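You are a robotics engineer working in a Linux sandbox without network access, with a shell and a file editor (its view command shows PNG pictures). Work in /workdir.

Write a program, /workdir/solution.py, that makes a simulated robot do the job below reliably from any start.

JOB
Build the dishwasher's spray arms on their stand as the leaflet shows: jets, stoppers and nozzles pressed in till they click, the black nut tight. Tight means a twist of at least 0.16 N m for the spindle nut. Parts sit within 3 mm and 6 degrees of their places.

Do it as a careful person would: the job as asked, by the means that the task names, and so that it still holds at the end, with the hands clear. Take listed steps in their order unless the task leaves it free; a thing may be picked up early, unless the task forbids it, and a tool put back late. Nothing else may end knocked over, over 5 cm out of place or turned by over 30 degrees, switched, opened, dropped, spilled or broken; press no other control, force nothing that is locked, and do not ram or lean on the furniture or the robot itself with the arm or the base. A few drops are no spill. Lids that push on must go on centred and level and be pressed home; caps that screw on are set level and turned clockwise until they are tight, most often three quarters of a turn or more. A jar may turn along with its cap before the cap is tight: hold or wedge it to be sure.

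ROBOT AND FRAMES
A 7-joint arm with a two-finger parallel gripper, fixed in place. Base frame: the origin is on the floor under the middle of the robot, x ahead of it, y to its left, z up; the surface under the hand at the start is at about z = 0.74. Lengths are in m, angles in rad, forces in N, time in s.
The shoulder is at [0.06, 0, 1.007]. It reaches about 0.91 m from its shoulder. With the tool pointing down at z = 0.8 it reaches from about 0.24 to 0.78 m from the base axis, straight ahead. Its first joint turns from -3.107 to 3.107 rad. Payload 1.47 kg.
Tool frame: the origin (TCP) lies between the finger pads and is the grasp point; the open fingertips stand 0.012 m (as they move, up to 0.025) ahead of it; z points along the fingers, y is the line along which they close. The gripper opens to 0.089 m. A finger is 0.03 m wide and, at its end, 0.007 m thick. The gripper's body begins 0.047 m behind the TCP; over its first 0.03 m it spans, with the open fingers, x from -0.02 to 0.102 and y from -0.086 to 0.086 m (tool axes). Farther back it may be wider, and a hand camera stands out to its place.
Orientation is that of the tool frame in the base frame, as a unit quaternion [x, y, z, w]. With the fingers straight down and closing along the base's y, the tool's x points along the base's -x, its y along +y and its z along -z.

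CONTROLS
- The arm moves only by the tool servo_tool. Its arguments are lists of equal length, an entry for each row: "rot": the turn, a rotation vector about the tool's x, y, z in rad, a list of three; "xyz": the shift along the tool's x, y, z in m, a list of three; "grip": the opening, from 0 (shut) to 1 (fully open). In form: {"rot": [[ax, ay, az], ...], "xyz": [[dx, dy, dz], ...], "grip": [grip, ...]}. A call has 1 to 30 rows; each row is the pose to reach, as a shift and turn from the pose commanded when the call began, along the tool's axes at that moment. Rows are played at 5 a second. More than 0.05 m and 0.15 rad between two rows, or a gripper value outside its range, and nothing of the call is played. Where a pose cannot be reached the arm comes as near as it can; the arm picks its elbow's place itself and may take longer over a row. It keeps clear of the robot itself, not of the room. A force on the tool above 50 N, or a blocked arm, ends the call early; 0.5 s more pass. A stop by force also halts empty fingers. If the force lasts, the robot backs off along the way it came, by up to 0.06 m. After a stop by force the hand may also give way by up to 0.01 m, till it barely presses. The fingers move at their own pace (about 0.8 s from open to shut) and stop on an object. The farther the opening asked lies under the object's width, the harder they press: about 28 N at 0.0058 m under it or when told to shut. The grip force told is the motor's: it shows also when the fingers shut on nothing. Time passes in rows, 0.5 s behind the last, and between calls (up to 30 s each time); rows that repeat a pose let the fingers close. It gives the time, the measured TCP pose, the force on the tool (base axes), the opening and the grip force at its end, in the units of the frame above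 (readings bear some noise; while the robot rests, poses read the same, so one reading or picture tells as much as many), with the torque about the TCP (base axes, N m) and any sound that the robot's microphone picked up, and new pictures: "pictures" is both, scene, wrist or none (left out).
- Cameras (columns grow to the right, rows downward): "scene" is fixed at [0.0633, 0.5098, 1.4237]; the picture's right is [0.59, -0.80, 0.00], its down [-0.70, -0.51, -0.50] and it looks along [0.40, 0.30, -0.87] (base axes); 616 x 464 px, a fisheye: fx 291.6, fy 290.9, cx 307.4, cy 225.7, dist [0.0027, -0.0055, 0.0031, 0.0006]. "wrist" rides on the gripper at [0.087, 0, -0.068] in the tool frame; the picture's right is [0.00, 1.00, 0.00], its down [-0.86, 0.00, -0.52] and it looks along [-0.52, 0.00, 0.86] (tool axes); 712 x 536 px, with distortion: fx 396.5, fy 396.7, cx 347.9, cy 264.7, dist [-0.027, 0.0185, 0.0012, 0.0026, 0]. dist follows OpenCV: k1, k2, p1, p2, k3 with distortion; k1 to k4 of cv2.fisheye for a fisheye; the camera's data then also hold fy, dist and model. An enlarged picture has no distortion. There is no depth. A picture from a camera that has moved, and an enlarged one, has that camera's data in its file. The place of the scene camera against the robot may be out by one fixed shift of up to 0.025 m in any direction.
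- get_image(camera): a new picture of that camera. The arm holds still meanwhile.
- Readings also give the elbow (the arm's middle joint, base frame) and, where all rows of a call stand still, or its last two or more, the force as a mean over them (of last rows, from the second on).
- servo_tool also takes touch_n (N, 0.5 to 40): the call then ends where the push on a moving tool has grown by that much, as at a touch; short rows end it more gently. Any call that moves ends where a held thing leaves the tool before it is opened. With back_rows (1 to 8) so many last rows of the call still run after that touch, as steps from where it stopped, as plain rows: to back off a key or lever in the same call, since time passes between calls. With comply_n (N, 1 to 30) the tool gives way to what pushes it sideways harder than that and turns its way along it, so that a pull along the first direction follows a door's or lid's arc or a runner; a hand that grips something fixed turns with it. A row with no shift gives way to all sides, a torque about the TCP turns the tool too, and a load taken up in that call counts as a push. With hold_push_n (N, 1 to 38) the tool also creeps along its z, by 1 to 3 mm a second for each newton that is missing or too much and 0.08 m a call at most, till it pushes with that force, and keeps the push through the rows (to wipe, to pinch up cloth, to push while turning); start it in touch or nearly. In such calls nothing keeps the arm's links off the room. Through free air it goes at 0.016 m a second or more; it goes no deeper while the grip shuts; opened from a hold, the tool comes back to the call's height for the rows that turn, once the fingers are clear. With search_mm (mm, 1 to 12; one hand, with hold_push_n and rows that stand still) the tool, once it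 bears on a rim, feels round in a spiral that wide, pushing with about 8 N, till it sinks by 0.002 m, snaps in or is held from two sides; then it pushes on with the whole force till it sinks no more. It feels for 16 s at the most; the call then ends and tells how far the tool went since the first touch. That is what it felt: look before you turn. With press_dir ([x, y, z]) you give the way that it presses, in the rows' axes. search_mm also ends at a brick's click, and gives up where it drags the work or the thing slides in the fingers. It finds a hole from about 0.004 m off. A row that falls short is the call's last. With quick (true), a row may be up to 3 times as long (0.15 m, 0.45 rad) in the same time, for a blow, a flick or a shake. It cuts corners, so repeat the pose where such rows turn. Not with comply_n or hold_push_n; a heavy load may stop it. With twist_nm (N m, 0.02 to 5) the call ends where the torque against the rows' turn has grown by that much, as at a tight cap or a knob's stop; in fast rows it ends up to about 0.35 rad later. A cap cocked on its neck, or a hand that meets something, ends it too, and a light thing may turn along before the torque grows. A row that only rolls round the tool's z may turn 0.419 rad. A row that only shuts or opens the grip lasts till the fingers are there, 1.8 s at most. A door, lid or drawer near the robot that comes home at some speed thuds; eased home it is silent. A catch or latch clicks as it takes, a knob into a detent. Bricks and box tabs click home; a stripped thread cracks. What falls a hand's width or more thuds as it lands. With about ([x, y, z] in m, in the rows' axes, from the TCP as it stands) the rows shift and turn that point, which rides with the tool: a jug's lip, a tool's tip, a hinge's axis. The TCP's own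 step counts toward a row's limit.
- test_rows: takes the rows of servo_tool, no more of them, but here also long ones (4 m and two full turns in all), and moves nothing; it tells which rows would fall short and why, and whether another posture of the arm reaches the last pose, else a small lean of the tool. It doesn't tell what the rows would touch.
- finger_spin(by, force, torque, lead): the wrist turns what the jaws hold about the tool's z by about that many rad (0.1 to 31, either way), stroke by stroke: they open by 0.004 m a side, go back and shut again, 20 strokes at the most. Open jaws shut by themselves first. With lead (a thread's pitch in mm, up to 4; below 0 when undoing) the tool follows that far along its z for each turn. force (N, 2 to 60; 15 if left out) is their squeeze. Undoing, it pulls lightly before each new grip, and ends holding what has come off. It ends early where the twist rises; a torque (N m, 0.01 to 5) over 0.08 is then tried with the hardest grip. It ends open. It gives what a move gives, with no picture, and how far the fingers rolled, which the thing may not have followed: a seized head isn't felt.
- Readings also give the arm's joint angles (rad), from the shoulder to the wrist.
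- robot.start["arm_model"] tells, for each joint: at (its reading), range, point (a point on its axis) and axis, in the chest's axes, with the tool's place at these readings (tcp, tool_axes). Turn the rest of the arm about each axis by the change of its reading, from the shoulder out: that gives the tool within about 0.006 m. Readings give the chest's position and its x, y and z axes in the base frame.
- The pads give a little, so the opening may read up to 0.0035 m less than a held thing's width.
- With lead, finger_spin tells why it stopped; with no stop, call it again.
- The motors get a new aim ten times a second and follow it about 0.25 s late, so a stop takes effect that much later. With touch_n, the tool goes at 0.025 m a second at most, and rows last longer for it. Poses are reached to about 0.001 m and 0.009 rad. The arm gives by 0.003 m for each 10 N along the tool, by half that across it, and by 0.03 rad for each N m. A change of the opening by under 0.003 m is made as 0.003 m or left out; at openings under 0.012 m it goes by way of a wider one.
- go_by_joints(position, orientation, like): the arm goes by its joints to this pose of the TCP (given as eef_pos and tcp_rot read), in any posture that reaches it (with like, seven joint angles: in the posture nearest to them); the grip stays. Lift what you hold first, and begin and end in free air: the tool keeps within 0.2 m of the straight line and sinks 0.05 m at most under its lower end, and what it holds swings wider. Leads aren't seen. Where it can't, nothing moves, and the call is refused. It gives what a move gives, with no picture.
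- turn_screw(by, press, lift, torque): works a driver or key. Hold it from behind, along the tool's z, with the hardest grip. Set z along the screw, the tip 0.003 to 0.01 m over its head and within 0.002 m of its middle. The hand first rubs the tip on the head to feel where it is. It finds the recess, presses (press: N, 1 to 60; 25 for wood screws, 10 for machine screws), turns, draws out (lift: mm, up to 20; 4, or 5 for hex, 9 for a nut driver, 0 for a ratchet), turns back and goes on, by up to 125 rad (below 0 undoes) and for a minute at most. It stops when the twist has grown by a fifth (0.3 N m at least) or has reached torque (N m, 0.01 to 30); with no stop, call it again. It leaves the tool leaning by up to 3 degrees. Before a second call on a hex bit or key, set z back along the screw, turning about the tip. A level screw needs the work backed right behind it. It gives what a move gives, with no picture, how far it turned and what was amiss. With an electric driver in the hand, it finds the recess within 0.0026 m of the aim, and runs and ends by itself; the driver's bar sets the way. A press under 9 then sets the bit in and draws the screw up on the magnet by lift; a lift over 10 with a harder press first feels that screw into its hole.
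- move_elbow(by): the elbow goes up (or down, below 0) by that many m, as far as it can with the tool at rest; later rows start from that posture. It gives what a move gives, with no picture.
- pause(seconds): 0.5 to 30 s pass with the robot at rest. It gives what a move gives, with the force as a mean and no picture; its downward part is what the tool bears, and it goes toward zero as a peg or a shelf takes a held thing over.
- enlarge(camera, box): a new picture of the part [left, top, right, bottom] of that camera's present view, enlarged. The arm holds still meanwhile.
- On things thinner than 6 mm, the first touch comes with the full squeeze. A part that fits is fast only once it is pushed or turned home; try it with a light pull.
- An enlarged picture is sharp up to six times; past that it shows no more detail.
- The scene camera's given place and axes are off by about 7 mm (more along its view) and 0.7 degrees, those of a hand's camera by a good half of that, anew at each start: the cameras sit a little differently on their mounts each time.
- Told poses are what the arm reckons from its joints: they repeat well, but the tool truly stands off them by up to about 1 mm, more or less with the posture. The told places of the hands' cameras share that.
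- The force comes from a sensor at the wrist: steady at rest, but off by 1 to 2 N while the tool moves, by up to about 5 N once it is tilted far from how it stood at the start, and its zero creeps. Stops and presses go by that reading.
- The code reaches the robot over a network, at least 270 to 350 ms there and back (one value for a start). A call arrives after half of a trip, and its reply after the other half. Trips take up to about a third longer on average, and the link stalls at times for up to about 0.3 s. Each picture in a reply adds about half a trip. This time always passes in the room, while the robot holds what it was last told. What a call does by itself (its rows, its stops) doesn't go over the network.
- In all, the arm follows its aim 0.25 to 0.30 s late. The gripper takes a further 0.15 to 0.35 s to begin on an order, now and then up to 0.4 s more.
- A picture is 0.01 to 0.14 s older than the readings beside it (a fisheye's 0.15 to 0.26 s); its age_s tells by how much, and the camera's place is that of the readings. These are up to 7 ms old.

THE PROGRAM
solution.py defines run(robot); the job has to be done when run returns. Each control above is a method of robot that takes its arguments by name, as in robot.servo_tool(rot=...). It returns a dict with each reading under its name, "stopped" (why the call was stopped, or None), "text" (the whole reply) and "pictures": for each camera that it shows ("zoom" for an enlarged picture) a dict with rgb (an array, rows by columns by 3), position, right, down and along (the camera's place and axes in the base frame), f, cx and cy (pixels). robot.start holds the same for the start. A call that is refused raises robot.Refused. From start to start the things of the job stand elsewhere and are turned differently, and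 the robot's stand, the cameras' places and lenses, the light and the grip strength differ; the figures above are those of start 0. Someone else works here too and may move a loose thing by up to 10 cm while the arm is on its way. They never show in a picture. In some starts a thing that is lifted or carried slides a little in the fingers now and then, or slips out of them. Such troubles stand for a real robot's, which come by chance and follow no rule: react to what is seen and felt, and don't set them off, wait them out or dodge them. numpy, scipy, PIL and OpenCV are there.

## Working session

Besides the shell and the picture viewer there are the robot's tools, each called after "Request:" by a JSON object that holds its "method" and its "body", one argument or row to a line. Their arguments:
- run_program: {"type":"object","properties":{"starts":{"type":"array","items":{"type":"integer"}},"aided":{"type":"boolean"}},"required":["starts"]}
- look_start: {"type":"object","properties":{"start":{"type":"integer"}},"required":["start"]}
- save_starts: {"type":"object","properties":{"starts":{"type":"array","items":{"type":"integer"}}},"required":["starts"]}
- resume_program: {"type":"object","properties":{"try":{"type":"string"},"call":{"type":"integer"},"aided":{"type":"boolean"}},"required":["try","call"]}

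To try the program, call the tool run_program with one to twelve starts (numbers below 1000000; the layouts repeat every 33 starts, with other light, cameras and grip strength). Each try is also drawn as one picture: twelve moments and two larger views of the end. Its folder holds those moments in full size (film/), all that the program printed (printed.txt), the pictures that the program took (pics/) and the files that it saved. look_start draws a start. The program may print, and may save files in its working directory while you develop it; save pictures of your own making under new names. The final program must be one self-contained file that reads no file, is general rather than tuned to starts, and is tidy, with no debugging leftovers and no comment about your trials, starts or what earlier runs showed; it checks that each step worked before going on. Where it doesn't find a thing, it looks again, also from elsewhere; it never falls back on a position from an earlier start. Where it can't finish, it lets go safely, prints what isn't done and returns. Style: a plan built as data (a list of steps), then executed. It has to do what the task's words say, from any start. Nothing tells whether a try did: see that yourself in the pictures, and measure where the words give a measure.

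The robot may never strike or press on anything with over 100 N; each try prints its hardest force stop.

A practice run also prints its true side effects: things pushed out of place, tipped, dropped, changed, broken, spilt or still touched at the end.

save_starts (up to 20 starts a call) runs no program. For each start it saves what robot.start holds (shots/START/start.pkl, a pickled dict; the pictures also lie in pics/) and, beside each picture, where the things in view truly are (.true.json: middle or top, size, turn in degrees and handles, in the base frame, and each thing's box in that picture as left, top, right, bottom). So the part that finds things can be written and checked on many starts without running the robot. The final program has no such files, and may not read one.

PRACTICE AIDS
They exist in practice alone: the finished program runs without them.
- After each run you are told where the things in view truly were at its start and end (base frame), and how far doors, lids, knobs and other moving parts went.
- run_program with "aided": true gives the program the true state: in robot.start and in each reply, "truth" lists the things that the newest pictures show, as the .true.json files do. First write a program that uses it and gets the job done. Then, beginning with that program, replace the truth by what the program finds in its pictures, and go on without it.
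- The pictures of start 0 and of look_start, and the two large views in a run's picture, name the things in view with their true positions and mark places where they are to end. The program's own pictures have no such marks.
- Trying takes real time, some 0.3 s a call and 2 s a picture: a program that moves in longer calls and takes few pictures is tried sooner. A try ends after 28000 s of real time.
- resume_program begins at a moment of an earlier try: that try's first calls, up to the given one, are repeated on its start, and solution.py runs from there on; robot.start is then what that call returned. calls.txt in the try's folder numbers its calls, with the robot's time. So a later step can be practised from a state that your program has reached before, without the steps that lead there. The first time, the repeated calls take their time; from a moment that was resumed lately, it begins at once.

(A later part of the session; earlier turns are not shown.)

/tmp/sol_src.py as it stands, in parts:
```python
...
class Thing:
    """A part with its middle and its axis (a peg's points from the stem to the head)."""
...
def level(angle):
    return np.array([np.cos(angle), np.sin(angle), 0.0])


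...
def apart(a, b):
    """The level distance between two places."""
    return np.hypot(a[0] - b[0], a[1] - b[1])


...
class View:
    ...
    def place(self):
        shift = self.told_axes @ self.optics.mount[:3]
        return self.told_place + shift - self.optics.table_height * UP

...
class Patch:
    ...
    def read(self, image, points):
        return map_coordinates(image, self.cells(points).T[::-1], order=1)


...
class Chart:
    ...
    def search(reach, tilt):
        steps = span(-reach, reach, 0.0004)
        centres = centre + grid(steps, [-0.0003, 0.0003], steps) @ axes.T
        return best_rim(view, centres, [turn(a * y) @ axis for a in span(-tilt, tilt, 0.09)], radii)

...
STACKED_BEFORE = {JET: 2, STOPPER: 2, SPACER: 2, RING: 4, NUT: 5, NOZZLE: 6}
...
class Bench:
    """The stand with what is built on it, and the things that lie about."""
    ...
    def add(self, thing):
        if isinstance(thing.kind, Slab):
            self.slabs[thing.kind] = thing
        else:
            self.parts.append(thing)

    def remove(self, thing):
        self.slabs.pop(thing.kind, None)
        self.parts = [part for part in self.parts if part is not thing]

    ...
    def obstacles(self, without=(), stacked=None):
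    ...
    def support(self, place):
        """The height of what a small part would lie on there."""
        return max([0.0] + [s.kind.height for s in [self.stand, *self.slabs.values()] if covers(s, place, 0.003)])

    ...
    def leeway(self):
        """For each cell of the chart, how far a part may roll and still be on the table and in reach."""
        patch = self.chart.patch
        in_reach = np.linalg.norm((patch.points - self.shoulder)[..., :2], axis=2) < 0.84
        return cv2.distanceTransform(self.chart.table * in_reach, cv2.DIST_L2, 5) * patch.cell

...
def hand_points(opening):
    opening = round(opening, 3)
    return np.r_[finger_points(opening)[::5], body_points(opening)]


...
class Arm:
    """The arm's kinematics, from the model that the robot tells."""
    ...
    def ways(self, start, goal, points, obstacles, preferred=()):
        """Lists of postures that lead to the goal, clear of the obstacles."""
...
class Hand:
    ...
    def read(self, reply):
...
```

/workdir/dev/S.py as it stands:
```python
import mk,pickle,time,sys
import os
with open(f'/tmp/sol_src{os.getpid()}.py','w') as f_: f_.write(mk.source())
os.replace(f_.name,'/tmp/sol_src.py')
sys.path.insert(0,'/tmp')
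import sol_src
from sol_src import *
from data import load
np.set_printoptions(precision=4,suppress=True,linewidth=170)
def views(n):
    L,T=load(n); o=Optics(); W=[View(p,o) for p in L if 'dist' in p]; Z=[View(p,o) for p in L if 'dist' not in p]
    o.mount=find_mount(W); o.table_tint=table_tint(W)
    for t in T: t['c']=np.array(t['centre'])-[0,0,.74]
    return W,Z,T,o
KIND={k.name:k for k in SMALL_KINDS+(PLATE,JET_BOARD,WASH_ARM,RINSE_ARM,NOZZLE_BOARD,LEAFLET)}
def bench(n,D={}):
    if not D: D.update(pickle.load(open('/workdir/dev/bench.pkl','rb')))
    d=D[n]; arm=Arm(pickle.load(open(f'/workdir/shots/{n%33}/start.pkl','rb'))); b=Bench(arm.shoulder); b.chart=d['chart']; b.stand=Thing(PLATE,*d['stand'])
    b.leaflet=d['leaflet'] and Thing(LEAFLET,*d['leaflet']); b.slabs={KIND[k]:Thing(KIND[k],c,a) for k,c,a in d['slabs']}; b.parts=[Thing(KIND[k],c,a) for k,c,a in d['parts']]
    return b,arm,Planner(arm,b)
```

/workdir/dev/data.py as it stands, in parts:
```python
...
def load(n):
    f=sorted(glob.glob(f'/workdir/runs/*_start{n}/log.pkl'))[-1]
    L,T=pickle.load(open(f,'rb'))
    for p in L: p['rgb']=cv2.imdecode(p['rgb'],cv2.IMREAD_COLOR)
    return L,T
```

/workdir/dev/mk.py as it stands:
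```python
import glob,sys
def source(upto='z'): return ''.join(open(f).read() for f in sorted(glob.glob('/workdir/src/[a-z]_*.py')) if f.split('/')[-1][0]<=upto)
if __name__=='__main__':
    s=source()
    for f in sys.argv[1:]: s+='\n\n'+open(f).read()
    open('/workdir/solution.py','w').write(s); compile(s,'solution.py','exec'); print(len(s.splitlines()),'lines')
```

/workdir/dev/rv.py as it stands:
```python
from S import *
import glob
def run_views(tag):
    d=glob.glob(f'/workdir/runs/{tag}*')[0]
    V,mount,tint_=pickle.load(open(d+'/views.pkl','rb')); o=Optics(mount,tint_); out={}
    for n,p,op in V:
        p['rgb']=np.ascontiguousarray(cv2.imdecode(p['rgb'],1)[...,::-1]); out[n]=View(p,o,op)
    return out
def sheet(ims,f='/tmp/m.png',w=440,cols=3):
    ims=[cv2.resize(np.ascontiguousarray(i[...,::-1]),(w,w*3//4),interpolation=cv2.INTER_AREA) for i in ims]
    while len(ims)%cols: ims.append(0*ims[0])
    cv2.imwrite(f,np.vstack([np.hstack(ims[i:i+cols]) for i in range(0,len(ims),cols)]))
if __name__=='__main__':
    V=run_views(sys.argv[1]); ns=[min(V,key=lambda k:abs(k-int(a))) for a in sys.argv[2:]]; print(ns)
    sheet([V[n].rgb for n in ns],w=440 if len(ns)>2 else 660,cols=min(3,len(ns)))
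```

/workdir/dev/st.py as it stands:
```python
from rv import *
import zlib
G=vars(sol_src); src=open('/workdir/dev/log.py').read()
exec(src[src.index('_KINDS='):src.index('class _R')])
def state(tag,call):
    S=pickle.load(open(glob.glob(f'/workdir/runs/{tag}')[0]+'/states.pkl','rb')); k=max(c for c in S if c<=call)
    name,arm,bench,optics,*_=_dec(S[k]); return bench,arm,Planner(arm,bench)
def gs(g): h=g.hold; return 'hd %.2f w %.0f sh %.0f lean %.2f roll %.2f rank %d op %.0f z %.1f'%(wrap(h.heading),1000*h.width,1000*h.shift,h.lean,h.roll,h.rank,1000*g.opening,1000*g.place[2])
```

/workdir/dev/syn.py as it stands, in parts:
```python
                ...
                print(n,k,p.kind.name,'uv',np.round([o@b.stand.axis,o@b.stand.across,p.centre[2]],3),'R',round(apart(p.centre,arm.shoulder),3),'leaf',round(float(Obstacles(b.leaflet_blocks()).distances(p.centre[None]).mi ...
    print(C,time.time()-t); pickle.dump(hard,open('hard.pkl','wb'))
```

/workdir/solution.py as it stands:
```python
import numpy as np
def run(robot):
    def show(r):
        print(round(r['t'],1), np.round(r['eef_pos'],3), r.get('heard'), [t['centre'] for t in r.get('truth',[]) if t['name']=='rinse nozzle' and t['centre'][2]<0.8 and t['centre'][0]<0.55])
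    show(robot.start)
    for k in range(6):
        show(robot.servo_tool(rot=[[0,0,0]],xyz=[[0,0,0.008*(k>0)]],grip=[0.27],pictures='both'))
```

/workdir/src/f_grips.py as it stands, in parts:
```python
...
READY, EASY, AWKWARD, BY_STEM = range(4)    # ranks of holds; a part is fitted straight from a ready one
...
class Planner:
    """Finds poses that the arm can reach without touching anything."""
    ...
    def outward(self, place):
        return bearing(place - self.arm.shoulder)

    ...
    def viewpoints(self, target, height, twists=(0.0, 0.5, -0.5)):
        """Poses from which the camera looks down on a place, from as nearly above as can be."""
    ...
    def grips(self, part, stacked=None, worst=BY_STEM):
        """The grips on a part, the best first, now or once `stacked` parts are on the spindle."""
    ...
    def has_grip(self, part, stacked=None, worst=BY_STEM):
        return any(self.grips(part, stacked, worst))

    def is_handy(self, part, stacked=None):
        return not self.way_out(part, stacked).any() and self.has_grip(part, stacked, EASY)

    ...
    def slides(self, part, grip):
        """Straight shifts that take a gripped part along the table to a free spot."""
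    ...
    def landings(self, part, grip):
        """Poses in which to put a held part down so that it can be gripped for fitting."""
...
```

```bash
cd /workdir/dev; export OMP_NUM_THREADS=1; cat > q2.py <<'EOF'
from S import *
import glob,collections
C=collections.Counter(); H=[]
for f in sorted(glob.glob('/workdir/shots/*/start.pkl')):
    n=int(f.split('/')[-2]); s=pickle.load(open(f,'rb')); arm=Arm(s); b=Bench(arm.shoulder); pl=Planner(arm,b)
    q=np.array(s['joint angles']); place=np.array(s['eef_pos'])-[0,0,.74]; heading=pl.outward(place)
    truth=bench(33+n%33)[0].stand.centre; res=''; best=9
    for a in heading-np.copysign(0.55,heading)*np.array([0,1,-1,2,-2,3,4]):
        ok=False
        for r in islice(pl.viewpoints(arm.shoulder+0.47*level(a),0.46),5):
            if next(arm.ways(q,r.posture,hand_points(0.089),b.obstacles()),None) is not None: ok=True; q=r.posture; break
        res+='Y' if ok else '-'
        if ok and abs(a-pl.outward(truth))<0.3: break
    else: res+='!'
    C[res]+=1; H.append((heading,place[2],apart(place,arm.shoulder),heading-pl.outward(truth)))
    if res[0]=='-' or '!' in res: print(n,res,place.round(2),q.round(2))
print(C); H=np.array(H); print(H.min(0),H.max(0))
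EOF
python3 q2.py
cat > q3.py <<'EOF'
from S import *
import collections
C=collections.Counter(); Ls=[]; D=[]; t=time.time()
hard=pickle.load(open('hard.pkl','rb'))
for n,k,name,c,a in hard:
    b,arm,pl=bench(n); p=Thing(KIND[name],c,a); b.parts=[p]; g=next(pl.grips(p),None); b.parts=[]
    if g is None: continue
    s=next(pl.slides(p,g),None); C['slide',s is not None, b.support(c)==0]+=1
for n in range(33,66):
    b,arm,pl=bench(n); lee=b.leeway()
    for p in list(b.parts):
        if apart(p.centre,b.stand.centre)<0.27 and not pl.is_handy(p,STACKED_BEFORE[p.kind]) or not pl.has_grip(p,worst=READY):
            g=next(pl.grips(p),None)
            if g is None: C['nogrip']+=1; continue
            b.remove(p); s=next(pl.slides(p,g),None) if g.hold.rank>EASY else None
            if s is not None: o=replace(p,centre=p.centre+s); C['slid']+=1
            else:
                l=next(pl.landings(p,g),None); C['land',l is not None,g.hold.rank>EASY]+=1
                if l is None: continue
                o=l.outcome
            b.add(o); Ls.append(b.chart.patch.read(lee,o.centre[None])[0]); D.append(apart(o.centre,p.centre))
print(C,np.histogram(Ls,[0,.06,.08,.1,.12,.14,1])[0],np.mean(D).round(3),np.max(D).round(3),round(time.time()-t))
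EOF
python3 q3.py; mkdir -p /tmp/old && cp -r ../src /tmp/old/new && cp ../src_055/f_grips.py ../src/ && python3 q3.py; cp /tmp/old/new/f_grips.py ../src/; rm -r /tmp/old
```

```text
Counter({'YY': 28, 'Y': 24, 'YYY': 14, 'YYYY': 4, 'YYYYY': 3})
[-1.0535  0.3021  0.3001 -1.0726] [1.7329 0.4075 0.4999 0.7439]Traceback (most recent call last):
  File "/workdir/dev/q3.py", line 8, in <module>
    s=next(pl.slides(p,g),None); C['slide',s is not None, b.support(c)==0]+=1
  File "/tmp/sol_src.py", line 1397, in slides
    for spot in islice(self.free_spots(part.centre), 60 * (self.bench.support(part.centre) == 0)):
                       ~~~~~~~~~~~~~~~^^^^^^^^^^^^^
  File "/tmp/sol_src.py", line 1389, in free_spots
    leeway = bench.chart.patch.read(bench.leeway(), spots)
                                    ~~~~~~~~~~~~^^
  File "/tmp/sol_src.py", line 908, in leeway
    in_reach = np.linalg.norm((patch.points - self.shoulder)[..., :2], axis=2) < 0.84
                               ~~~~~~~~~~~~~^~~~~~~~~~~~~~~
TypeError: unsupported operand type(s) for -: 'NoneType' and 'float'
Traceback (most recent call last):
  File "/workdir/dev/q3.py", line 10, in <module>
    b,arm,pl=bench(n); lee=b.leeway()
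                           ~~~~~~~~^^
  File "/tmp/sol_src.py", line 908, in leeway
    in_reach = np.linalg.norm((patch.points - self.shoulder)[..., :2], axis=2) < 0.84
                               ~~~~~~~~~~~~~^~~~~~~~~~~~~~~
TypeError: unsupported operand type(s) for -: 'NoneType' and 'float'
```

```bash
cd /workdir/dev; export OMP_NUM_THREADS=1; sed -i "s/^    d=D\[n\]; arm=/    d=D[n]; P_=d['chart'].patch; d['chart'].patch=Patch(P_.centre,(P_.half+.5)*P_.cell,P_.cell); arm=/" S.py; grep -c 'leeway\[i\]' ../src/f_grips.py
python3 q3.py; mkdir -p /tmp/old && cp -r ../src /tmp/old/new && cp ../src_055/f_grips.py ../src/ && python3 q3.py; cp /tmp/old/new/f_grips.py ../src/; rm -r /tmp/old; grep -c 'leeway\[i\]' ../src/f_grips.py
```

```text
1
Counter({('land', True, False): 180, ('slide', True, True): 7, ('slide', False, True): 6, ('land', True, True): 6, 'nogrip': 2, ('slide', False, False): 1, 'slid': 1}) [  1   1   3   6  17 159] 0.157 0.445 58
Counter({('land', True, False): 179, ('slide', True, True): 8, ('land', True, True): 6, ('slide', False, True): 5, 'nogrip': 2, ('slide', False, False): 1, 'slid': 1}) [ 12   8   9  26  16 115] 0.143 0.405 55
1
```

```bash
cd /workdir/dev; export OMP_NUM_THREADS=1; cat > q4.py <<'EOF'
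from st import *
import glob,re
R=[]
vec=lambda s:np.array(s.split(),float)/1000
for d in sorted(glob.glob('/workdir/runs/0[345]*_start*')):
    tag=d.split('/')[-1]
    if tag[:3] not in ('037','038','041','044','048','053','054','055','056'): continue
    try: T=open(d+'/log.txt').read().splitlines()
    except FileNotFoundError: continue
    for i,l in enumerate(T):
        if 'MISHAP the part slipped' not in l: continue
        at=vec(re.search(r'\[(.*)\]',l).group(1)); call=int(l.split()[0])
        j=max(j for j in range(i) if '  grip ' in T[j]); m=re.search(r'grip ([a-z ]*) \[([^\]]*)\]',T[j]); kind=m.group(1); src=vec(m.group(2))
        if 'arm' in kind: continue
        try: b,arm,pl=state(tag,call)
        except Exception as e: continue
        known=[p.centre for p in b.parts if p.kind.name==kind and apart(p.centre,src)>0.015]; new=None
        for l2 in T[max(k for k in range(i) if ' STEP ' in T[k]):]:
            m=re.search(r'  put '+kind+r' \[([^\]]*)\]',l2)
            if m and apart(vec(m.group(1)),src)>0.015: known.append(vec(m.group(1)))
            m=re.search(r'  grip '+kind+r' \[([^\]]*)\]',l2)
            if m and int(l2.split()[0])>call and all(apart(vec(m.group(1)),k)>0.02 for k in known): new=vec(m.group(1)); break
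        lee=b.chart.patch.read(b.leeway(),at[None])[0]
        R.append((kind,at[2],lee,None if new is None else apart(new,at),apart(at,src),tag[:3]+tag[9:]))
for k in ('jet','stopper','nozzle'):
    print(k,' '.join('%d/%d:%s'%(1000*r[1],1000*r[2],'LOST('+r[5]+')' if r[3] is None else '%d'%(1000*r[3])) for r in sorted(R,key=lambda r:r[1]) if r[0]==k))
print('other',' '.join('%s%d:%s'%(r[0][:3],1000*r[1],'LOST' if r[3] is None else '%d'%(1000*r[3])) for r in sorted(R,key=lambda r:r[1]) if r[0] not in ('jet','stopper','nozzle')))
EOF
python3 q4.py
```

```text
Traceback (most recent call last):
  File "/workdir/dev/q4.py", line 12, in <module>
    at=vec(re.search(r'\[(.*)\]',l).group(1)); call=int(l.split()[0])
           ^^^^^^^^^^^^^^^^^^^^^^^^^^^^^^
AttributeError: 'NoneType' object has no attribute 'group'
```

```bash
cd /workdir/dev; export OMP_NUM_THREADS=1; sed -i "s/if 'MISHAP the part slipped' not in l: continue/if 'MISHAP the part slipped' not in l or '[' not in l: continue/" q4.py; python3 q4.py
```

```text
jet 47/180:7 49/238:29 88/191:148 91/221:102 93/232:28 96/124:283 99/260:266 136/268:72 140/273:119 140/225:468 142/166:49
stopper 45/186:12 65/125:12 129/237:27 146/235:59 180/233:59 180/265:252
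nozzle 65/171:35 67/164:21 71/210:27 72/204:65 79/27:0 87/202:17 88/32:LOST(048109) 88/258:17 114/126:LOST(056148) 132/190:88 154/157:89 159/197:240 273/184:150
other spa61:0 bea88:25 bea89:27 spa141:39 bea155:52 bea217:28 bea287:27
```

```bash
cd /workdir/dev; python3 mk.py log.py; rm -rf ../src_060; cp -r ../src ../src_060
```

```text
2389 lines
```

Request:
{"method": "run_program", "body": {
  "starts": [152,153,154,155,156,157,158,159,160,161,162,163]
}}

```text
start 152: the program ran to its end; ended at 1767 s after 885 calls; force stops 0; side effects: none; picture: runs/062_start152/film.png
truly, at the start (base frame, m): bearing ring middle [0.737, 0.302, 0.744], turned -86.0 degrees; wash arm middle [0.413, 0.421, 0.749], turned 127.0 degrees; spacer middle [0.475, -0.005, 0.753], turned -138.0 degrees; rinse arm middle [0.267, 0.228, 0.748], turned -26.0 degrees; bearing ring middle [0.598, 0.194, 0.744], turned -97.0 degrees; wash jet middle [0.276, 0.709, 0.749], turned 8.0 degrees; wash jet middle [0.122, 0.408, 0.749], turned -146.0 degrees; wash jet middle [0.11, 0.718, 0.748], turned 35.0 degrees; wash jet middle [0.062, 0.617, 0.748], turned -85.0 degrees; wash jet middle [0.035, 0.434, 0.748], turned -67.0 degrees; wash jet middle [0.295, 0.32, 0.748], turned -73.0 degrees; flush stopper middle [-0.001, 0.503, 0.748], turned -8.0 degrees; flush stopper middle [0.164, 0.384, 0.748], turned -87.0 degrees; rinse nozzle middle [0.81, 0.244, 0.747], turned -35.0 degrees; rinse nozzle middle [0.488, 0.234, 0.755], turned -143.0 degrees; spindle nut middle [0.614, 0.296, 0.75], turned -51.0 degrees
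truly, at the end (base frame, m): bearing ring middle [0.346, 0.346, 0.843], turned -56.0 degrees; wash arm middle [0.346, 0.346, 0.788], turned 135.0 degrees; spacer middle [0.346, 0.346, 0.81], turned -85.0 degrees; rinse arm middle [0.346, 0.346, 0.831], turned -134.0 degrees; wash jet middle [0.254, 0.438, 0.801], turned -109.0 degrees; wash jet middle [0.311, 0.382, 0.801], turned -142.0 degrees; wash jet middle [0.41, 0.283, 0.801], turned -90.0 degrees; wash jet middle [0.282, 0.41, 0.801], turned -172.0 degrees; wash jet middle [0.381, 0.311, 0.801], turned -91.0 degrees; wash jet middle [0.438, 0.254, 0.801], turned -61.0 degrees; flush stopper middle [0.466, 0.226, 0.801], turned -107.0 degrees; flush stopper middle [0.226, 0.466, 0.801], turned -160.0 degrees; rinse nozzle middle [0.261, 0.259, 0.843], turned 26.0 degrees; rinse nozzle middle [0.303, 0.302, 0.842], turned 130.0 degrees; rinse nozzle middle [0.431, 0.433, 0.842], turned -77.0 degrees; rinse nozzle middle [0.389, 0.39, 0.842], turned 163.0 degrees
press a jet into the wash arm at -0.130 m: the jet isn't where it was
press a jet into the wash arm at +0.130 m: the jet isn't where it was
put the rinse arm on the spindle: the part slipped out of the fingers
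press a nozzle into the rinse arm at -0.122 m: the part slipped out of the fingers
The spray arms are built.

start 153: the program ran to its end; ended at 1560 s after 797 calls; force stops 0; side effects: none; picture: runs/062_start153/film.png
truly, at the start (base frame, m): bearing ring middle [0.546, -0.078, 0.744], turned 122.0 degrees; wash arm middle [0.534, 0.298, 0.749], turned -47.0 degrees; spacer middle [0.782, 0.117, 0.753], turned 92.0 degrees; rinse arm middle [0.424, 0.094, 0.748], turned -43.0 degrees; bearing ring middle [0.587, -0.11, 0.744], turned -46.0 degrees; wash jet middle [0.213, 0.257, 0.748], turned -128.0 degrees; wash jet middle [0.423, 0.526, 0.749], turned -29.0 degrees; wash jet middle [0.399, 0.277, 0.756], turned -154.0 degrees; wash jet middle [0.364, 0.178, 0.748], turned -160.0 degrees; wash jet middle [0.122, 0.488, 0.748], turned -54.0 degrees; wash jet middle [0.333, 0.621, 0.748], turned -54.0 degrees; flush stopper middle [0.384, 0.341, 0.756], turned 58.0 degrees; flush stopper middle [0.286, 0.632, 0.748], turned 51.0 degrees; rinse nozzle middle [0.881, 0.038, 0.747], turned -88.0 degrees; rinse nozzle middle [0.356, 0.09, 0.747], turned 17.0 degrees; rinse nozzle middle [0.662, 0.286, 0.747], turned -40.0 degrees
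truly, at the end (base frame, m): wash arm middle [0.452, 0.24, 0.788], turned 135.0 degrees; spacer middle [0.452, 0.24, 0.81], turned 105.0 degrees; rinse arm middle [0.453, 0.24, 0.831], turned -135.0 degrees; bearing ring middle [0.452, 0.24, 0.843], turned -4.0 degrees; wash jet middle [0.389, 0.304, 0.801], turned 110.0 degrees; wash jet middle [0.544, 0.148, 0.801], turned -127.0 degrees; wash jet middle [0.488, 0.205, 0.801], turned -91.0 degrees; wash jet middle [0.417, 0.276, 0.801], turned -56.0 degrees; wash jet middle [0.361, 0.332, 0.801], turned 173.0 degrees; wash jet middle [0.516, 0.176, 0.801], turned -110.0 degrees; flush stopper middle [0.332, 0.361, 0.801], turned 159.0 degrees; flush stopper middle [0.572, 0.12, 0.801], turned -124.0 degrees; rinse nozzle middle [0.539, 0.326, 0.842], turned -171.0 degrees; rinse nozzle middle [0.366, 0.155, 0.842], turned 165.0 degrees; rinse nozzle middle [0.408, 0.197, 0.843], turned 132.0 degrees; rinse nozzle middle [0.497, 0.284, 0.842], turned 133.0 degrees
clear the stand: the jet isn't where it was
The spray arms are built.

start 154: the program ran to its end; ended at 1689 s after 891 calls; force stops 0; side effects: none; picture: runs/062_start154/film.png
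truly, at the start (base frame, m): bearing ring middle [0.466, 0.17, 0.744], turned 179.0 degrees; wash arm middle [0.521, 0.447, 0.749], turned -30.0 degrees; spacer middle [0.605, -0.019, 0.753], turned -67.0 degrees; rinse arm middle [0.29, 0.28, 0.748], turned -37.0 degrees; bearing ring middle [0.638, 0.231, 0.744], turned -166.0 degrees; wash jet middle [0.274, 0.767, 0.748], turned 57.0 degrees; wash jet middle [0.081, 0.51, 0.749], turned 147.0 degrees; wash jet middle [0.228, 0.446, 0.748], turned 111.0 degrees; wash jet middle [0.274, 0.522, 0.748], turned -103.0 degrees; wash jet middle [0.143, 0.67, 0.748], turned -21.0 degrees; wash jet middle [0.314, 0.424, 0.756], turned -65.0 degrees; flush stopper middle [0.401, 0.628, 0.748], turned -157.0 degrees; flush stopper middle [0.127, 0.419, 0.748], turned 160.0 degrees; rinse nozzle middle [0.748, 0.413, 0.747], turned -141.0 degrees; rinse nozzle middle [0.56, 0.23, 0.755], turned 144.0 degrees; rinse nozzle middle [0.363, 0.373, 0.755], turned -62.0 degrees
truly, at the end (base frame, m): wash arm middle [0.417, 0.346, 0.788], turned 135.0 degrees; rinse arm middle [0.417, 0.346, 0.831], turned -136.0 degrees; wash jet middle [0.509, 0.254, 0.801], turned -95.0 degrees; wash jet middle [0.353, 0.41, 0.801], turned 112.0 degrees; wash jet middle [0.452, 0.311, 0.801], turned -94.0 degrees; wash jet middle [0.325, 0.438, 0.801], turned -178.0 degrees; wash jet middle [0.48, 0.283, 0.801], turned -108.0 degrees; wash jet middle [0.381, 0.382, 0.801], turned 177.0 degrees; flush stopper middle [0.537, 0.226, 0.801], turned -116.0 degrees; flush stopper middle [0.297, 0.466, 0.801], turned -158.0 degrees; rinse nozzle middle [0.505, 0.431, 0.842], turned 101.0 degrees; rinse nozzle middle [0.329, 0.261, 0.842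], turned 150.0 degrees; rinse nozzle middle [0.461, 0.389, 0.842], turned 165.0 degrees; rinse nozzle middle [0.372, 0.303, 0.843], turned 76.0 degrees; spindle nut middle [0.417, 0.347, 0.859], turned -37.0 degrees; nozzle board middle [0.59, 0.096, 0.747], turned -45.0 degrees
press a stopper into the wash arm at +0.170 m: the part slipped out of the fingers
The spray arms are built.

start 155: the program ran to its end; ended at 1668 s after 868 calls; force stops 0; side effects: none; picture: runs/062_start155/film.png
truly, at the start (base frame, m): bearing ring middle [0.7, 0.485, 0.744], turned -165.0 degrees; wash arm middle [0.406, 0.454, 0.749], turned 131.0 degrees; spacer middle [0.613, 0.452, 0.753], turned -171.0 degrees; rinse arm middle [0.233, 0.287, 0.748], turned -45.0 degrees; bearing ring middle [0.411, 0.054, 0.744], turned 69.0 degrees; wash jet middle [0.114, 0.471, 0.748], turned -111.0 degrees; wash jet middle [0.14, 0.441, 0.749], turned 165.0 degrees; wash jet middle [0.355, 0.37, 0.756], turned 72.0 degrees; wash jet middle [0.073, 0.413, 0.748], turned -161.0 degrees; wash jet middle [0.266, 0.664, 0.748], turned 26.0 degrees; wash jet middle [0.354, 0.616, 0.748], turned 158.0 degrees; flush stopper middle [0.254, 0.401, 0.756], turned 25.0 degrees; flush stopper middle [-0.015, 0.653, 0.748], turned 2.0 degrees; rinse nozzle middle [0.222, 0.233, 0.747], turned 169.0 degrees; rinse nozzle middle [0.548, 0.213, 0.747], turned 39.0 degrees; rinse nozzle middle [0.669, 0.245, 0.747], turned -69.0 degrees
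truly, at the end (base frame, m): wash arm middle [0.311, 0.382, 0.788], turned 135.0 degrees; rinse arm middle [0.311, 0.382, 0.831], turned -134.0 degrees; wash jet middle [0.374, 0.318, 0.801], turned 27.0 degrees; wash jet middle [0.247, 0.445, 0.801], turned -137.0 degrees; wash jet middle [0.346, 0.346, 0.801], turned -15.0 degrees; wash jet middle [0.275, 0.417, 0.801], turned -170.0 degrees; wash jet middle [0.402, 0.289, 0.801], turned 71.0 degrees; wash jet middle [0.219, 0.474, 0.801], turned -115.0 degrees; flush stopper middle [0.191, 0.502, 0.801], turned -102.0 degrees; flush stopper middle [0.431, 0.261, 0.801], turned -90.0 degrees; rinse nozzle middle [0.226, 0.294, 0.842], turned -12.0 degrees; rinse nozzle middle [0.268, 0.337, 0.842], turned -42.0 degrees; rinse nozzle middle [0.354, 0.426, 0.842], turned -45.0 degrees; rinse nozzle middle [0.396, 0.469, 0.842], turned -52.0 degrees; spindle nut middle [0.311, 0.382, 0.859], turned 70.0 degrees; nozzle board middle [0.484, 0.131, 0.747], turned -45.0 degrees
press a jet into the wash arm at -0.090 m: the fingers missed the jet
The spray arms are built.

start 156: the program ran to its end; ended at 931 s after 524 calls; force stops 0; side effects: wa jet1 on the floor; picture: runs/062_start156/film.png
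truly, at the start (base frame, m): bearing ring middle [0.715, 0.327, 0.744], turned -168.0 degrees; wash arm middle [0.521, 0.562, 0.749], turned -51.0 degrees; spacer middle [0.55, 0.414, 0.753], turned -104.0 degrees; rinse arm middle [0.419, 0.294, 0.748], turned 133.0 degrees; bearing ring middle [0.579, 0.159, 0.744], turned -101.0 degrees; wash jet middle [0.443, 0.39, 0.756], turned -100.0 degrees; wash jet middle [0.432, 0.19, 0.748], turned -44.0 degrees; wash jet middle [0.372, 0.247, 0.749], turned -126.0 degrees; rinse nozzle middle [0.751, 0.147, 0.747], turned -45.0 degrees; rinse nozzle middle [0.881, 0.224, 0.747], turned 74.0 degrees; rinse nozzle middle [0.506, 0.144, 0.747], turned 63.0 degrees; rinse nozzle middle [0.73, -0.016, 0.747], turned -58.0 degrees; spindle nut middle [0.598, 0.367, 0.75], turned 54.0 degrees
truly, at the end (base frame, m): bearing ring middle [0.715, 0.327, 0.744], turned -168.0 degrees; wash arm middle [0.488, 0.346, 0.788], turned -45.0 degrees; spacer middle [0.55, 0.414, 0.753], turned -104.0 degrees; rinse arm middle [0.419, 0.294, 0.748], turned 133.0 degrees; wash jet middle [0.453, 0.382, 0.801], turned -105.0 degrees; wash jet middle [0.524, 0.311, 0.801], turned -97.0 degrees; wash jet middle [0.396, 0.438, 0.801], turned -142.0 degrees; wash jet middle [0.425, 0.41, 0.801], turned -168.0 degrees; wash jet middle [0.552, 0.283, 0.801], turned -135.0 degrees; flush stopper middle [0.442, 0.512, 0.748], turned 134.0 degrees; rinse nozzle middle [0.751, 0.147, 0.747], turned -45.0 degrees; rinse nozzle middle [0.881, 0.224, 0.747], turned 74.0 degrees; rinse nozzle middle [0.506, 0.144, 0.747], turned 63.0 degrees; rinse nozzle middle [0.73, -0.016, 0.747], turned -58.0 degrees; spindle nut middle [0.598, 0.367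, 0.75], turned 54.0 degrees; nozzle board middle [0.661, 0.095, 0.747], turned -45.0 degrees
press a jet into the wash arm at -0.090 m: the part slipped out of the fingers
press a jet into the wash arm at +0.130 m: no jet is to be seen
press a jet into the wash arm at +0.130 m: no jet is to be seen
press a jet into the wash arm at +0.130 m: no jet is to be seen
press a jet into the wash arm at +0.130 m: no jet is to be seen
press a jet into the wash arm at +0.130 m: no jet is to be seen
Not done: press a jet into the wash arm at +0.130 m; press a stopper into the wash arm at -0.170 m; press a stopper into the wash arm at +0.170 m; put the spacer on the spindle; clear the stand; put the rinse arm on the spindle; put the bearing ring on the spindle; put the spindle nut on the spindle; tighten the nut; press a nozzle into the rinse arm at -0.062 m; press a nozzle into the rinse arm at +0.062 m; press a nozzle into the rinse arm at -0.122 m; press a nozzle into the rinse arm at +0.122 m; leave the rinse arm crosswise

start 157: the program ran to its end; ended at 1719 s after 862 calls; force stops 0; side effects: none; picture: runs/062_start157/film.png
truly, at the start (base frame, m): bearing ring middle [0.73, 0.122, 0.744], turned -75.0 degrees; wash arm middle [0.601, 0.371, 0.749], turned -90.0 degrees; spacer middle [0.405, -0.092, 0.753], turned -60.0 degrees; rinse arm middle [0.367, 0.389, 0.748], turned -92.0 degrees; bearing ring middle [0.334, 0.194, 0.744], turned -161.0 degrees; wash jet middle [0.545, 0.468, 0.748], turned 171.0 degrees; wash jet middle [0.577, 0.587, 0.748], turned 102.0 degrees; wash jet middle [0.436, 0.404, 0.752], turned 150.0 degrees; flush stopper middle [0.658, 0.397, 0.748], turned -122.0 degrees; rinse nozzle middle [0.415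, 0.191, 0.747], turned 10.0 degrees; rinse nozzle middle [0.514, 0.32, 0.755], turned 51.0 degrees; rinse nozzle middle [0.546, 0.407, 0.747], turned -89.0 degrees; rinse nozzle middle [0.596, -0.051, 0.747], turned 71.0 degrees; spindle nut middle [0.645, 0.061, 0.75], turned -116.0 degrees; nozzle board middle [0.435, 0.05, 0.747], turned -90.0 degrees
truly, at the end (base frame, m): bearing ring middle [0.49, 0.35, 0.843], turned -47.0 degrees; wash arm middle [0.49, 0.35, 0.788], turned -90.0 degrees; spacer middle [0.49, 0.35, 0.81], turned -6.0 degrees; rinse arm middle [0.49, 0.35, 0.831], turned 180.0 degrees; wash jet middle [0.489, 0.26, 0.801], turned 158.0 degrees; wash jet middle [0.49, 0.48, 0.801], turned -128.0 degrees; wash jet middle [0.49, 0.4, 0.801], turned -11.0 degrees; wash jet middle [0.49, 0.3, 0.801], turned 174.0 degrees; wash jet middle [0.489, 0.22, 0.801], turned 133.0 degrees; wash jet middle [0.49, 0.44, 0.801], turned 147.0 degrees; flush stopper middle [0.49, 0.52, 0.801], turned 178.0 degrees; flush stopper middle [0.489, 0.18, 0.801], turned 4.0 degrees; rinse nozzle middle [0.428, 0.35, 0.843], turned -90.0 degrees; rinse nozzle middle [0.552, 0.35, 0.842], turned -61.0 degrees; rinse nozzle middle [0.368, 0.35, 0.842], turned -78.0 degrees; rinse nozzle middle [0.612, 0.35, 0.842], turned -91.0 degrees
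press a jet into the wash arm at -0.050 m: the fingers missed the jet
The spray arms are built.

start 158: the program ran to its end; ended at 1891 s after 1011 calls; force stops 0; side effects: none; picture: runs/062_start158/film.png
truly, at the start (base frame, m): bearing ring middle [0.644, 0.151, 0.744], turned 95.0 degrees; wash arm middle [0.428, 0.428, 0.749], turned -44.0 degrees; spacer middle [0.507, 0.441, 0.753], turned -82.0 degrees; rinse arm middle [0.144, 0.324, 0.748], turned -35.0 degrees; bearing ring middle [0.789, 0.177, 0.744], turned -114.0 degrees; wash jet middle [0.294, 0.219, 0.748], turned 144.0 degrees; rinse nozzle middle [0.607, 0.197, 0.747], turned -11.0 degrees; rinse nozzle middle [0.62, 0.031, 0.747], turned -39.0 degrees; rinse nozzle middle [0.333, 0.257, 0.747], turned -51.0 degrees; rinse nozzle middle [0.387, 0.293, 0.755], turned -117.0 degrees; spindle nut middle [0.534, 0.228, 0.75], turned -53.0 degrees; nozzle board middle [0.52, 0.096, 0.747], turned -45.0 degrees
truly, at the end (base frame, m): wash arm middle [0.347, 0.347, 0.788], turned -45.0 degrees; spacer middle [0.346, 0.347, 0.81], turned -15.0 degrees; rinse arm middle [0.347, 0.347, 0.831], turned -135.0 degrees; bearing ring middle [0.347, 0.347, 0.844], turned -77.0 degrees; wash jet middle [0.411, 0.283, 0.801], turned -61.0 degrees; wash jet middle [0.283, 0.41, 0.801], turned 174.0 degrees; wash jet middle [0.311, 0.382, 0.801], turned -175.0 degrees; wash jet middle [0.382, 0.312, 0.801], turned -116.0 degrees; wash jet middle [0.439, 0.255, 0.801], turned -84.0 degrees; flush stopper middle [0.467, 0.227, 0.801], turned 131.0 degrees; rinse nozzle middle [0.303, 0.303, 0.841], turned -44.0 degrees; rinse nozzle middle [0.261, 0.26, 0.841], turned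 135.0 degrees; rinse nozzle middle [0.353, 0.273, 0.747], turned -140.0 degrees; rinse nozzle middle [0.39, 0.391, 0.844], turned 172.0 degrees; spindle nut middle [0.346, 0.347, 0.859], turned -27.0 degrees; nozzle board middle [0.52, 0.096, 0.747], turned -45.0 degrees
press a jet into the wash arm at -0.050 m: the fingers missed the jet
press a jet into the wash arm at +0.090 m: the part slipped out of the fingers
press a stopper into the wash arm at -0.170 m: the part slipped out of the fingers
press a stopper into the wash arm at -0.170 m: the part slipped out of the fingers
press a nozzle into the rinse arm at -0.062 m: the part slipped out of the fingers
press a nozzle into the rinse arm at +0.122 m: the fingers find no room at the nozzle
press a nozzle into the rinse arm at +0.122 m: the fingers find no room at the nozzle
press a nozzle into the rinse arm at +0.122 m: the fingers find no room at the nozzle
press a nozzle into the rinse arm at +0.122 m: the fingers find no room at the nozzle
press a nozzle into the rinse arm at +0.122 m: the fingers find no room at the nozzle
Not done: press a nozzle into the rinse arm at +0.122 m; leave the rinse arm crosswise

start 159: the program ran to its end; ended at 1737 s after 866 calls; force stops 0; side effects: none; picture: runs/062_start159/film.png
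truly, at the start (base frame, m): bearing ring middle [0.764, 0.195, 0.744], turned 122.0 degrees; wash arm middle [0.472, 0.415, 0.749], turned 135.0 degrees; spacer middle [0.859, 0.225, 0.753], turned 147.0 degrees; rinse arm middle [0.347, 0.271, 0.748], turned -34.0 degrees; bearing ring middle [0.443, 0.104, 0.744], turned -153.0 degrees; wash jet middle [0.281, 0.445, 0.756], turned 33.0 degrees; wash jet middle [0.331, 0.183, 0.748], turned -175.0 degrees; wash jet middle [0.227, 0.708, 0.748], turned 129.0 degrees; wash jet middle [0.319, 0.483, 0.756], turned -113.0 degrees; wash jet middle [0.358, 0.403, 0.756], turned -81.0 degrees; wash jet middle [0.213, 0.435, 0.748], turned -1.0 degrees; flush stopper middle [0.47, 0.284, 0.756], turned 85.0 degrees; flush stopper middle [0.459, 0.557, 0.748], turned -169.0 degrees; rinse nozzle middle [0.696, 0.18, 0.747], turned -36.0 degrees; rinse nozzle middle [0.529, 0.218, 0.755], turned 99.0 degrees; rinse nozzle middle [0.428, 0.299, 0.755], turned 44.0 degrees
truly, at the end (base frame, m): bearing ring middle [0.417, 0.346, 0.843], turned 149.0 degrees; wash arm middle [0.417, 0.346, 0.788], turned -45.0 degrees; spacer middle [0.417, 0.346, 0.81], turned 176.0 degrees; rinse arm middle [0.417, 0.346, 0.831], turned -136.0 degrees; wash jet middle [0.452, 0.311, 0.801], turned -171.0 degrees; wash jet middle [0.353, 0.41, 0.801], turned -167.0 degrees; wash jet middle [0.509, 0.254, 0.801], turned -72.0 degrees; wash jet middle [0.325, 0.438, 0.801], turned -159.0 degrees; wash jet middle [0.381, 0.382, 0.801], turned 170.0 degrees; wash jet middle [0.481, 0.283, 0.801], turned -101.0 degrees; flush stopper middle [0.297, 0.466, 0.801], turned -126.0 degrees; flush stopper middle [0.537, 0.226, 0.801], turned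 -88.0 degrees; rinse nozzle middle [0.33, 0.261, 0.843], turned 133.0 degrees; rinse nozzle middle [0.504, 0.432, 0.842], turned -34.0 degrees; rinse nozzle middle [0.461, 0.39, 0.842], turned 167.0 degrees; rinse nozzle middle [0.373, 0.303, 0.843], turned 146.0 degrees
The spray arms are built.

start 160: the program ran to its end; ended at 1628 s after 797 calls; force stops 0; side effects: none; picture: runs/062_start160/film.png
truly, at the start (base frame, m): bearing ring middle [0.656, 0.085, 0.744], turned 11.0 degrees; wash arm middle [0.537, 0.339, 0.749], turned 137.0 degrees; spacer middle [0.412, 0.161, 0.753], turned 5.0 degrees; rinse arm middle [0.26, 0.297, 0.748], turned -64.0 degrees; bearing ring middle [0.572, 0.183, 0.744], turned -139.0 degrees; wash jet middle [0.347, 0.632, 0.748], turned 2.0 degrees; wash jet middle [0.328, 0.453, 0.749], turned 9.0 degrees; wash jet middle [0.386, 0.386, 0.748], turned -39.0 degrees; wash jet middle [0.315, 0.566, 0.748], turned -85.0 degrees; wash jet middle [0.514, 0.455, 0.748], turned -158.0 degrees; flush stopper middle [0.289, 0.521, 0.748], turned 58.0 degrees; rinse nozzle middle [0.393, 0.103, 0.747], turned -43.0 degrees; rinse nozzle middle [0.623, 0.166, 0.747], turned -85.0 degrees; rinse nozzle middle [0.536, -0.039, 0.747], turned -161.0 degrees; rinse nozzle middle [0.691, 0.298, 0.747], turned 171.0 degrees; spindle nut middle [0.732, 0.065, 0.75], turned 136.0 degrees
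truly, at the end (base frame, m): wash arm middle [0.381, 0.311, 0.788], turned -45.0 degrees; rinse arm middle [0.382, 0.311, 0.831], turned -136.0 degrees; wash jet middle [0.473, 0.219, 0.801], turned 162.0 degrees; wash jet middle [0.346, 0.346, 0.801], turned -126.0 degrees; wash jet middle [0.318, 0.375, 0.801], turned -176.0 degrees; wash jet middle [0.445, 0.247, 0.801], turned -120.0 degrees; wash jet middle [0.417, 0.275, 0.801], turned -89.0 degrees; wash jet middle [0.29, 0.403, 0.801], turned 172.0 degrees; flush stopper middle [0.261, 0.431, 0.801], turned -158.0 degrees; flush stopper middle [0.502, 0.191, 0.801], turned -107.0 degrees; rinse nozzle middle [0.337, 0.268, 0.842], turned 131.0 degrees; rinse nozzle middle [0.426, 0.354, 0.842], turned 133.0 degrees; rinse nozzle middle [0.469, 0.396, 0.842], turned -44.0 degrees; rinse nozzle middle [0.294, 0.226, 0.843], turned -43.0 degrees; spindle nut middle [0.382, 0.311, 0.859], turned 177.0 degrees; nozzle board middle [0.555, 0.06, 0.747], turned -45.0 degrees
press a jet into the wash arm at -0.050 m: the fingers missed the jet
press a jet into the wash arm at +0.130 m: the part slipped out of the fingers
The spray arms are built.

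start 161: the program ran to its end; ended at 1641 s after 876 calls; force stops 0; side effects: none; picture: runs/062_start161/film.png
truly, at the start (base frame, m): bearing ring middle [0.769, -0.097, 0.744], turned -165.0 degrees; wash arm middle [0.569, 0.286, 0.749], turned -44.0 degrees; spacer middle [0.543, 0.056, 0.753], turned 66.0 degrees; rinse arm middle [0.409, 0.117, 0.748], turned -45.0 degrees; bearing ring middle [0.761, 0.038, 0.744], turned -61.0 degrees; wash jet middle [0.258, 0.236, 0.749], turned -135.0 degrees; wash jet middle [0.348, 0.563, 0.748], turned 135.0 degrees; wash jet middle [0.539, 0.546, 0.748], turned 142.0 degrees; wash jet middle [0.294, 0.28, 0.748], turned -119.0 degrees; wash jet middle [0.468, 0.299, 0.748], turned 79.0 degrees; wash jet middle [0.393, 0.197, 0.748], turned -36.0 degrees; flush stopper middle [0.422, 0.277, 0.756], turned 103.0 degrees; flush stopper middle [0.45, 0.479, 0.748], turned -26.0 degrees; rinse nozzle middle [0.443, 0.159, 0.747], turned -108.0 degrees; rinse nozzle middle [0.807, -0.029, 0.747], turned -4.0 degrees; rinse nozzle middle [0.536, -0.061, 0.747], turned -102.0 degrees
truly, at the end (base frame, m): bearing ring middle [0.488, 0.205, 0.843], turned -133.0 degrees; wash arm middle [0.488, 0.205, 0.788], turned 135.0 degrees; spacer middle [0.488, 0.205, 0.81], turned 85.0 degrees; rinse arm middle [0.488, 0.205, 0.831], turned -134.0 degrees; wash jet middle [0.424, 0.268, 0.801], turned 120.0 degrees; wash jet middle [0.551, 0.141, 0.801], turned -114.0 degrees; wash jet middle [0.58, 0.113, 0.801], turned -138.0 degrees; wash jet middle [0.523, 0.17, 0.801], turned -119.0 degrees; wash jet middle [0.395, 0.297, 0.801], turned 121.0 degrees; wash jet middle [0.452, 0.24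, 0.801], turned 86.0 degrees; flush stopper middle [0.367, 0.325, 0.801], turned 108.0 degrees; flush stopper middle [0.608, 0.085, 0.801], turned -135.0 degrees; rinse nozzle middle [0.444, 0.161, 0.843], turned 141.0 degrees; rinse nozzle middle [0.573, 0.292, 0.842], turned 167.0 degrees; rinse nozzle middle [0.531, 0.249, 0.843], turned 141.0 degrees; rinse nozzle middle [0.402, 0.118, 0.843], turned -124.0 degrees
put the spindle nut on the spindle: the spindle nut isn't where it was
tighten the nut: the nut isn't tight on its seat
The spray arms are built.

start 162: the program ran to its end; ended at 1417 s after 746 calls; force stops 0; side effects: none; picture: runs/062_start162/film.png
truly, at the start (base frame, m): bearing ring middle [0.695, -0.013, 0.744], turned -24.0 degrees; wash arm middle [0.496, 0.406, 0.749], turned -47.0 degrees; spacer middle [0.524, 0.145, 0.753], turned 126.0 degrees; rinse arm middle [0.411, 0.13, 0.748], turned 131.0 degrees; bearing ring middle [0.647, 0.227, 0.744], turned 119.0 degrees; wash jet middle [0.357, 0.27, 0.748], turned 75.0 degrees; wash jet middle [0.303, 0.348, 0.748], turned -56.0 degrees; wash jet middle [0.437, 0.567, 0.748], turned -129.0 degrees; wash jet middle [0.42, 0.223, 0.748], turned -172.0 degrees; wash jet middle [0.257, 0.367, 0.748], turned -98.0 degrees; wash jet middle [0.166, 0.579, 0.748], turned -1.0 degrees; flush stopper middle [0.346, 0.699, 0.748], turned 115.0 degrees; flush stopper middle [0.078, 0.462, 0.748], turned -172.0 degrees; rinse nozzle middle [0.471, 0.189, 0.747], turned -73.0 degrees; rinse nozzle middle [0.815, 0.234, 0.747], turned -159.0 degrees; rinse nozzle middle [0.536, 0.015, 0.747], turned -73.0 degrees
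truly, at the end (base frame, m): bearing ring middle [0.452, 0.311, 0.843], turned 17.0 degrees; wash arm middle [0.452, 0.311, 0.788], turned 135.0 degrees; spacer middle [0.452, 0.311, 0.81], turned 146.0 degrees; rinse arm middle [0.452, 0.311, 0.831], turned 45.0 degrees; wash jet middle [0.488, 0.275, 0.801], turned -101.0 degrees; wash jet middle [0.389, 0.374, 0.801], turned -178.0 degrees; wash jet middle [0.544, 0.219, 0.801], turned -109.0 degrees; wash jet middle [0.417, 0.346, 0.801], turned -174.0 degrees; wash jet middle [0.516, 0.247, 0.801], turned -107.0 degrees; wash jet middle [0.36, 0.403, 0.801], turned -170.0 degrees; flush stopper middle [0.572, 0.19, 0.801], turned -153.0 degrees; flush stopper middle [0.332, 0.431, 0.801], turned -162.0 degrees; rinse nozzle middle [0.408, 0.267, 0.843], turned 134.0 degrees; rinse nozzle middle [0.539, 0.397, 0.842], turned 146.0 degrees; rinse nozzle middle [0.366, 0.225, 0.843], turned 136.0 degrees; rinse nozzle middle [0.496, 0.354, 0.842], turned 130.0 degrees
The spray arms are built.

start 163: the program ran to its end; ended at 1501 s after 745 calls; force stops 0; side effects: none; picture: runs/062_start163/film.png
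truly, at the start (base frame, m): bearing ring middle [0.356, 0.111, 0.744], turned -63.0 degrees; wash arm middle [0.472, 0.381, 0.749], turned -45.0 degrees; spacer middle [0.537, 0.403, 0.753], turned -3.0 degrees; rinse arm middle [0.393, 0.182, 0.748], turned -52.0 degrees; bearing ring middle [0.642, -0.074, 0.744], turned 34.0 degrees; wash jet middle [0.355, 0.34, 0.756], turned -77.0 degrees; wash jet middle [0.257, 0.305, 0.749], turned 178.0 degrees; wash jet middle [0.236, 0.27, 0.749], turned -26.0 degrees; wash jet middle [0.204, 0.357, 0.748], turned -24.0 degrees; wash jet middle [0.324, 0.571, 0.748], turned -16.0 degrees; wash jet middle [0.121, 0.533, 0.748], turned 68.0 degrees; flush stopper middle [0.265, 0.211, 0.748], turned -117.0 degrees; flush stopper middle [0.475, 0.295, 0.748], turned 30.0 degrees; rinse nozzle middle [0.513, -0.06, 0.747], turned 179.0 degrees; rinse nozzle middle [0.594, 0.196, 0.747], turned 6.0 degrees; rinse nozzle middle [0.322, 0.155, 0.747], turned -110.0 degrees
truly, at the end (base frame, m): wash arm middle [0.417, 0.276, 0.788], turned 135.0 degrees; spacer middle [0.417, 0.275, 0.81], turned 35.0 degrees; rinse arm middle [0.417, 0.275, 0.831], turned -136.0 degrees; bearing ring middle [0.417, 0.275, 0.843], turned 77.0 degrees; wash jet middle [0.452, 0.24, 0.801], turned 74.0 degrees; wash jet middle [0.325, 0.367, 0.801], turned -145.0 degrees; wash jet middle [0.509, 0.184, 0.801], turned -99.0 degrees; wash jet middle [0.381, 0.311, 0.801], turned 90.0 degrees; wash jet middle [0.353, 0.339, 0.801], turned 176.0 degrees; wash jet middle [0.48, 0.212, 0.801], turned -101.0 degrees; flush stopper middle [0.297, 0.396, 0.801], turned -174.0 degrees; flush stopper middle [0.537, 0.155, 0.801], turned -145.0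 degrees; rinse nozzle middle [0.505, 0.359, 0.842], turned 140.0 degrees; rinse nozzle middle [0.462, 0.318, 0.842], turned 132.0 degrees; rinse nozzle middle [0.372, 0.233, 0.843], turned 133.0 degrees; rinse nozzle middle [0.329, 0.192, 0.843], turned 134.0 degrees
press a jet into the wash arm at -0.050 m: the jet isn't where it was
The spray arms are built.
```

```bash
cd /workdir/runs; echo == 156; grep -B7 -A2 'MISHAP the part slipped' 062_start156/log.txt | cut -c1-150; echo == 158;  grep -B6 'MISHAP the part slipped' 062_start158/log.txt | tail -7 | cut -c1-150; grep -A8 'STEP press a nozzle into the rinse arm at +0.122' 062_start158/log.txt | cut -c1-150; echo == 161; awk '/STEP tighten/{f=1} /STEP press a nozzle/{f=0} f' 062_start161/log.txt | cut -c1-130 | grep -v survey | awk 'NR<8 || /MISHAP|nutrise|spin/'
```

```text
== 156
173   refit jet [433.1 189.6   8.2] [-0.3 -0.3  0. ] -0.01 [0.97]
176   refit jet [432.8 189.2   8.2] [-0.8 -0.8  0. ] 0.01 [0.95]
177  grip jet [431.9 188.4   8.2] [0.7  0.71 0.  ] rank 0 lean -0.14 roll 0.0 shift -0.015 op 0.027 w 17.0
178     mv [444.  200.2  28. ] d [ 0.3 -0.1  0.1] F [ 0.   0.  -0.1] T [0.07 0.01 0.  ] o 26.7 
179     mv [444.  200.2  28.1] d [ 0.3 -0.1  0.2] F [0.1 0.1 0. ] T [0.07 0.03 0.01] o 16.8 
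180     mv [443.8 199.9  88.2] d [ 0.1 -0.4  0.3] F [ 0.   0.1 -0.1] T [0.04 0.01 0.  ] o 16.8 
181    servo_tool thud stopped in row 4: the held thing left the tool; the commanded pose is 
181 MISHAP the part slipped out of the fingers [490.3 250.8 121.6]
193  survey ['jet board', 'rinse arm', 'nozzle board'] True 0 {'jet': 3, 'stopper': 2, 'nozzle': 4, 'spacer': 1, 'bearing ring': 1, 'spindle nut': 1}
196   refit jet [268.2 391.6   8.2] [-0.3 -0.3  0. ] 0.01 [0.96]
== 158
785   refit nozzle [333.  256.5   6.7] [ 0.  -0.2  0. ] 0.0 [0.85]
789   refit nozzle [333.  256.4   6.7] [-0.7  1.3  0. ] 0.02 [0.92]
790  grip nozzle [332.3 257.6   6.7] [ 0.63 -0.78  0.  ] rank 0 lean -0.055 roll 0.08 shift -0.015 op 0.024 w 14.0
791     mv [341.8 243.6  28.9] d [ 0.4 -0.   0.3] F [-0.2 -0.1 -0.1] T [0.07 0.09 0.03] o 24.6 
792     mv [341.7 243.5  28.8] d [ 0.3 -0.1  0.2] F [-0.2 -0.1  0. ] T [0.08 0.09 0.03] o 14.0 
793    servo_tool None stopped in row 2: the held thing left the tool; the commanded pose is 
793 MISHAP the part slipped out of the fingers [341.4 243.3  66.6]
919 STEP press a nozzle into the rinse arm at +0.122 m 1293s
923   rinse 0.008
926   refit nozzle [352.9 273.3   6.7] [-0.  -0.4  0. ] 0.01 [0.91]
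926 MISHAP the fingers find no room at the nozzle [323.1 247.7 156.9]
929   rinse 0.008
939  survey ['jet board', 'nozzle board'] True 0 {'jet': 0, 'stopper': 0, 'nozzle': 1, 'spacer': 0, 'bearing ring': 0, 'spindle nut': 0}
941   rinse 0.008
944   refit nozzle [353.  273.4   6.7] [ 0.1 -0.4  0. ] -0.01 [0.91]
944 MISHAP the fingers find no room at the nozzle [322.5 247.8 157. ]
== 161
611 STEP tighten the nut 753s
614     mv [486.9 205.2 159.2] d [0.  0.  0.3] F [-0.1 -0.1  0.9] T [ 0.01  0.01 -0.01] o 16.9 touch
615   nutrise 6.6
618   spin 13.998 [487.3 205.1 882.3]
619   spin 13.998 [487.5 205.5 880.6]
620     mv [487.5 205.5 140.7] d [0.  0.  0.1] F [ 0.5 -0.5  0.3] T [ 0.09  0.04 -0.02] o 34.1 
621     mv [487.5 205.5 140.7] d [0.  0.  0.1] F [ 0.5 -0.4  0.1] T [0.09 0.02 0.02] o 34.1 
647 MISHAP the nut isn't tight on its seat [486.8 205.6 200.7]
665   nutrise 1.0
668    finger_spin None the twist at the wrist rose to the torque asked for
668   spin 8.971 [487.3 205.1 877.1]
677   nutrise -0.7
```

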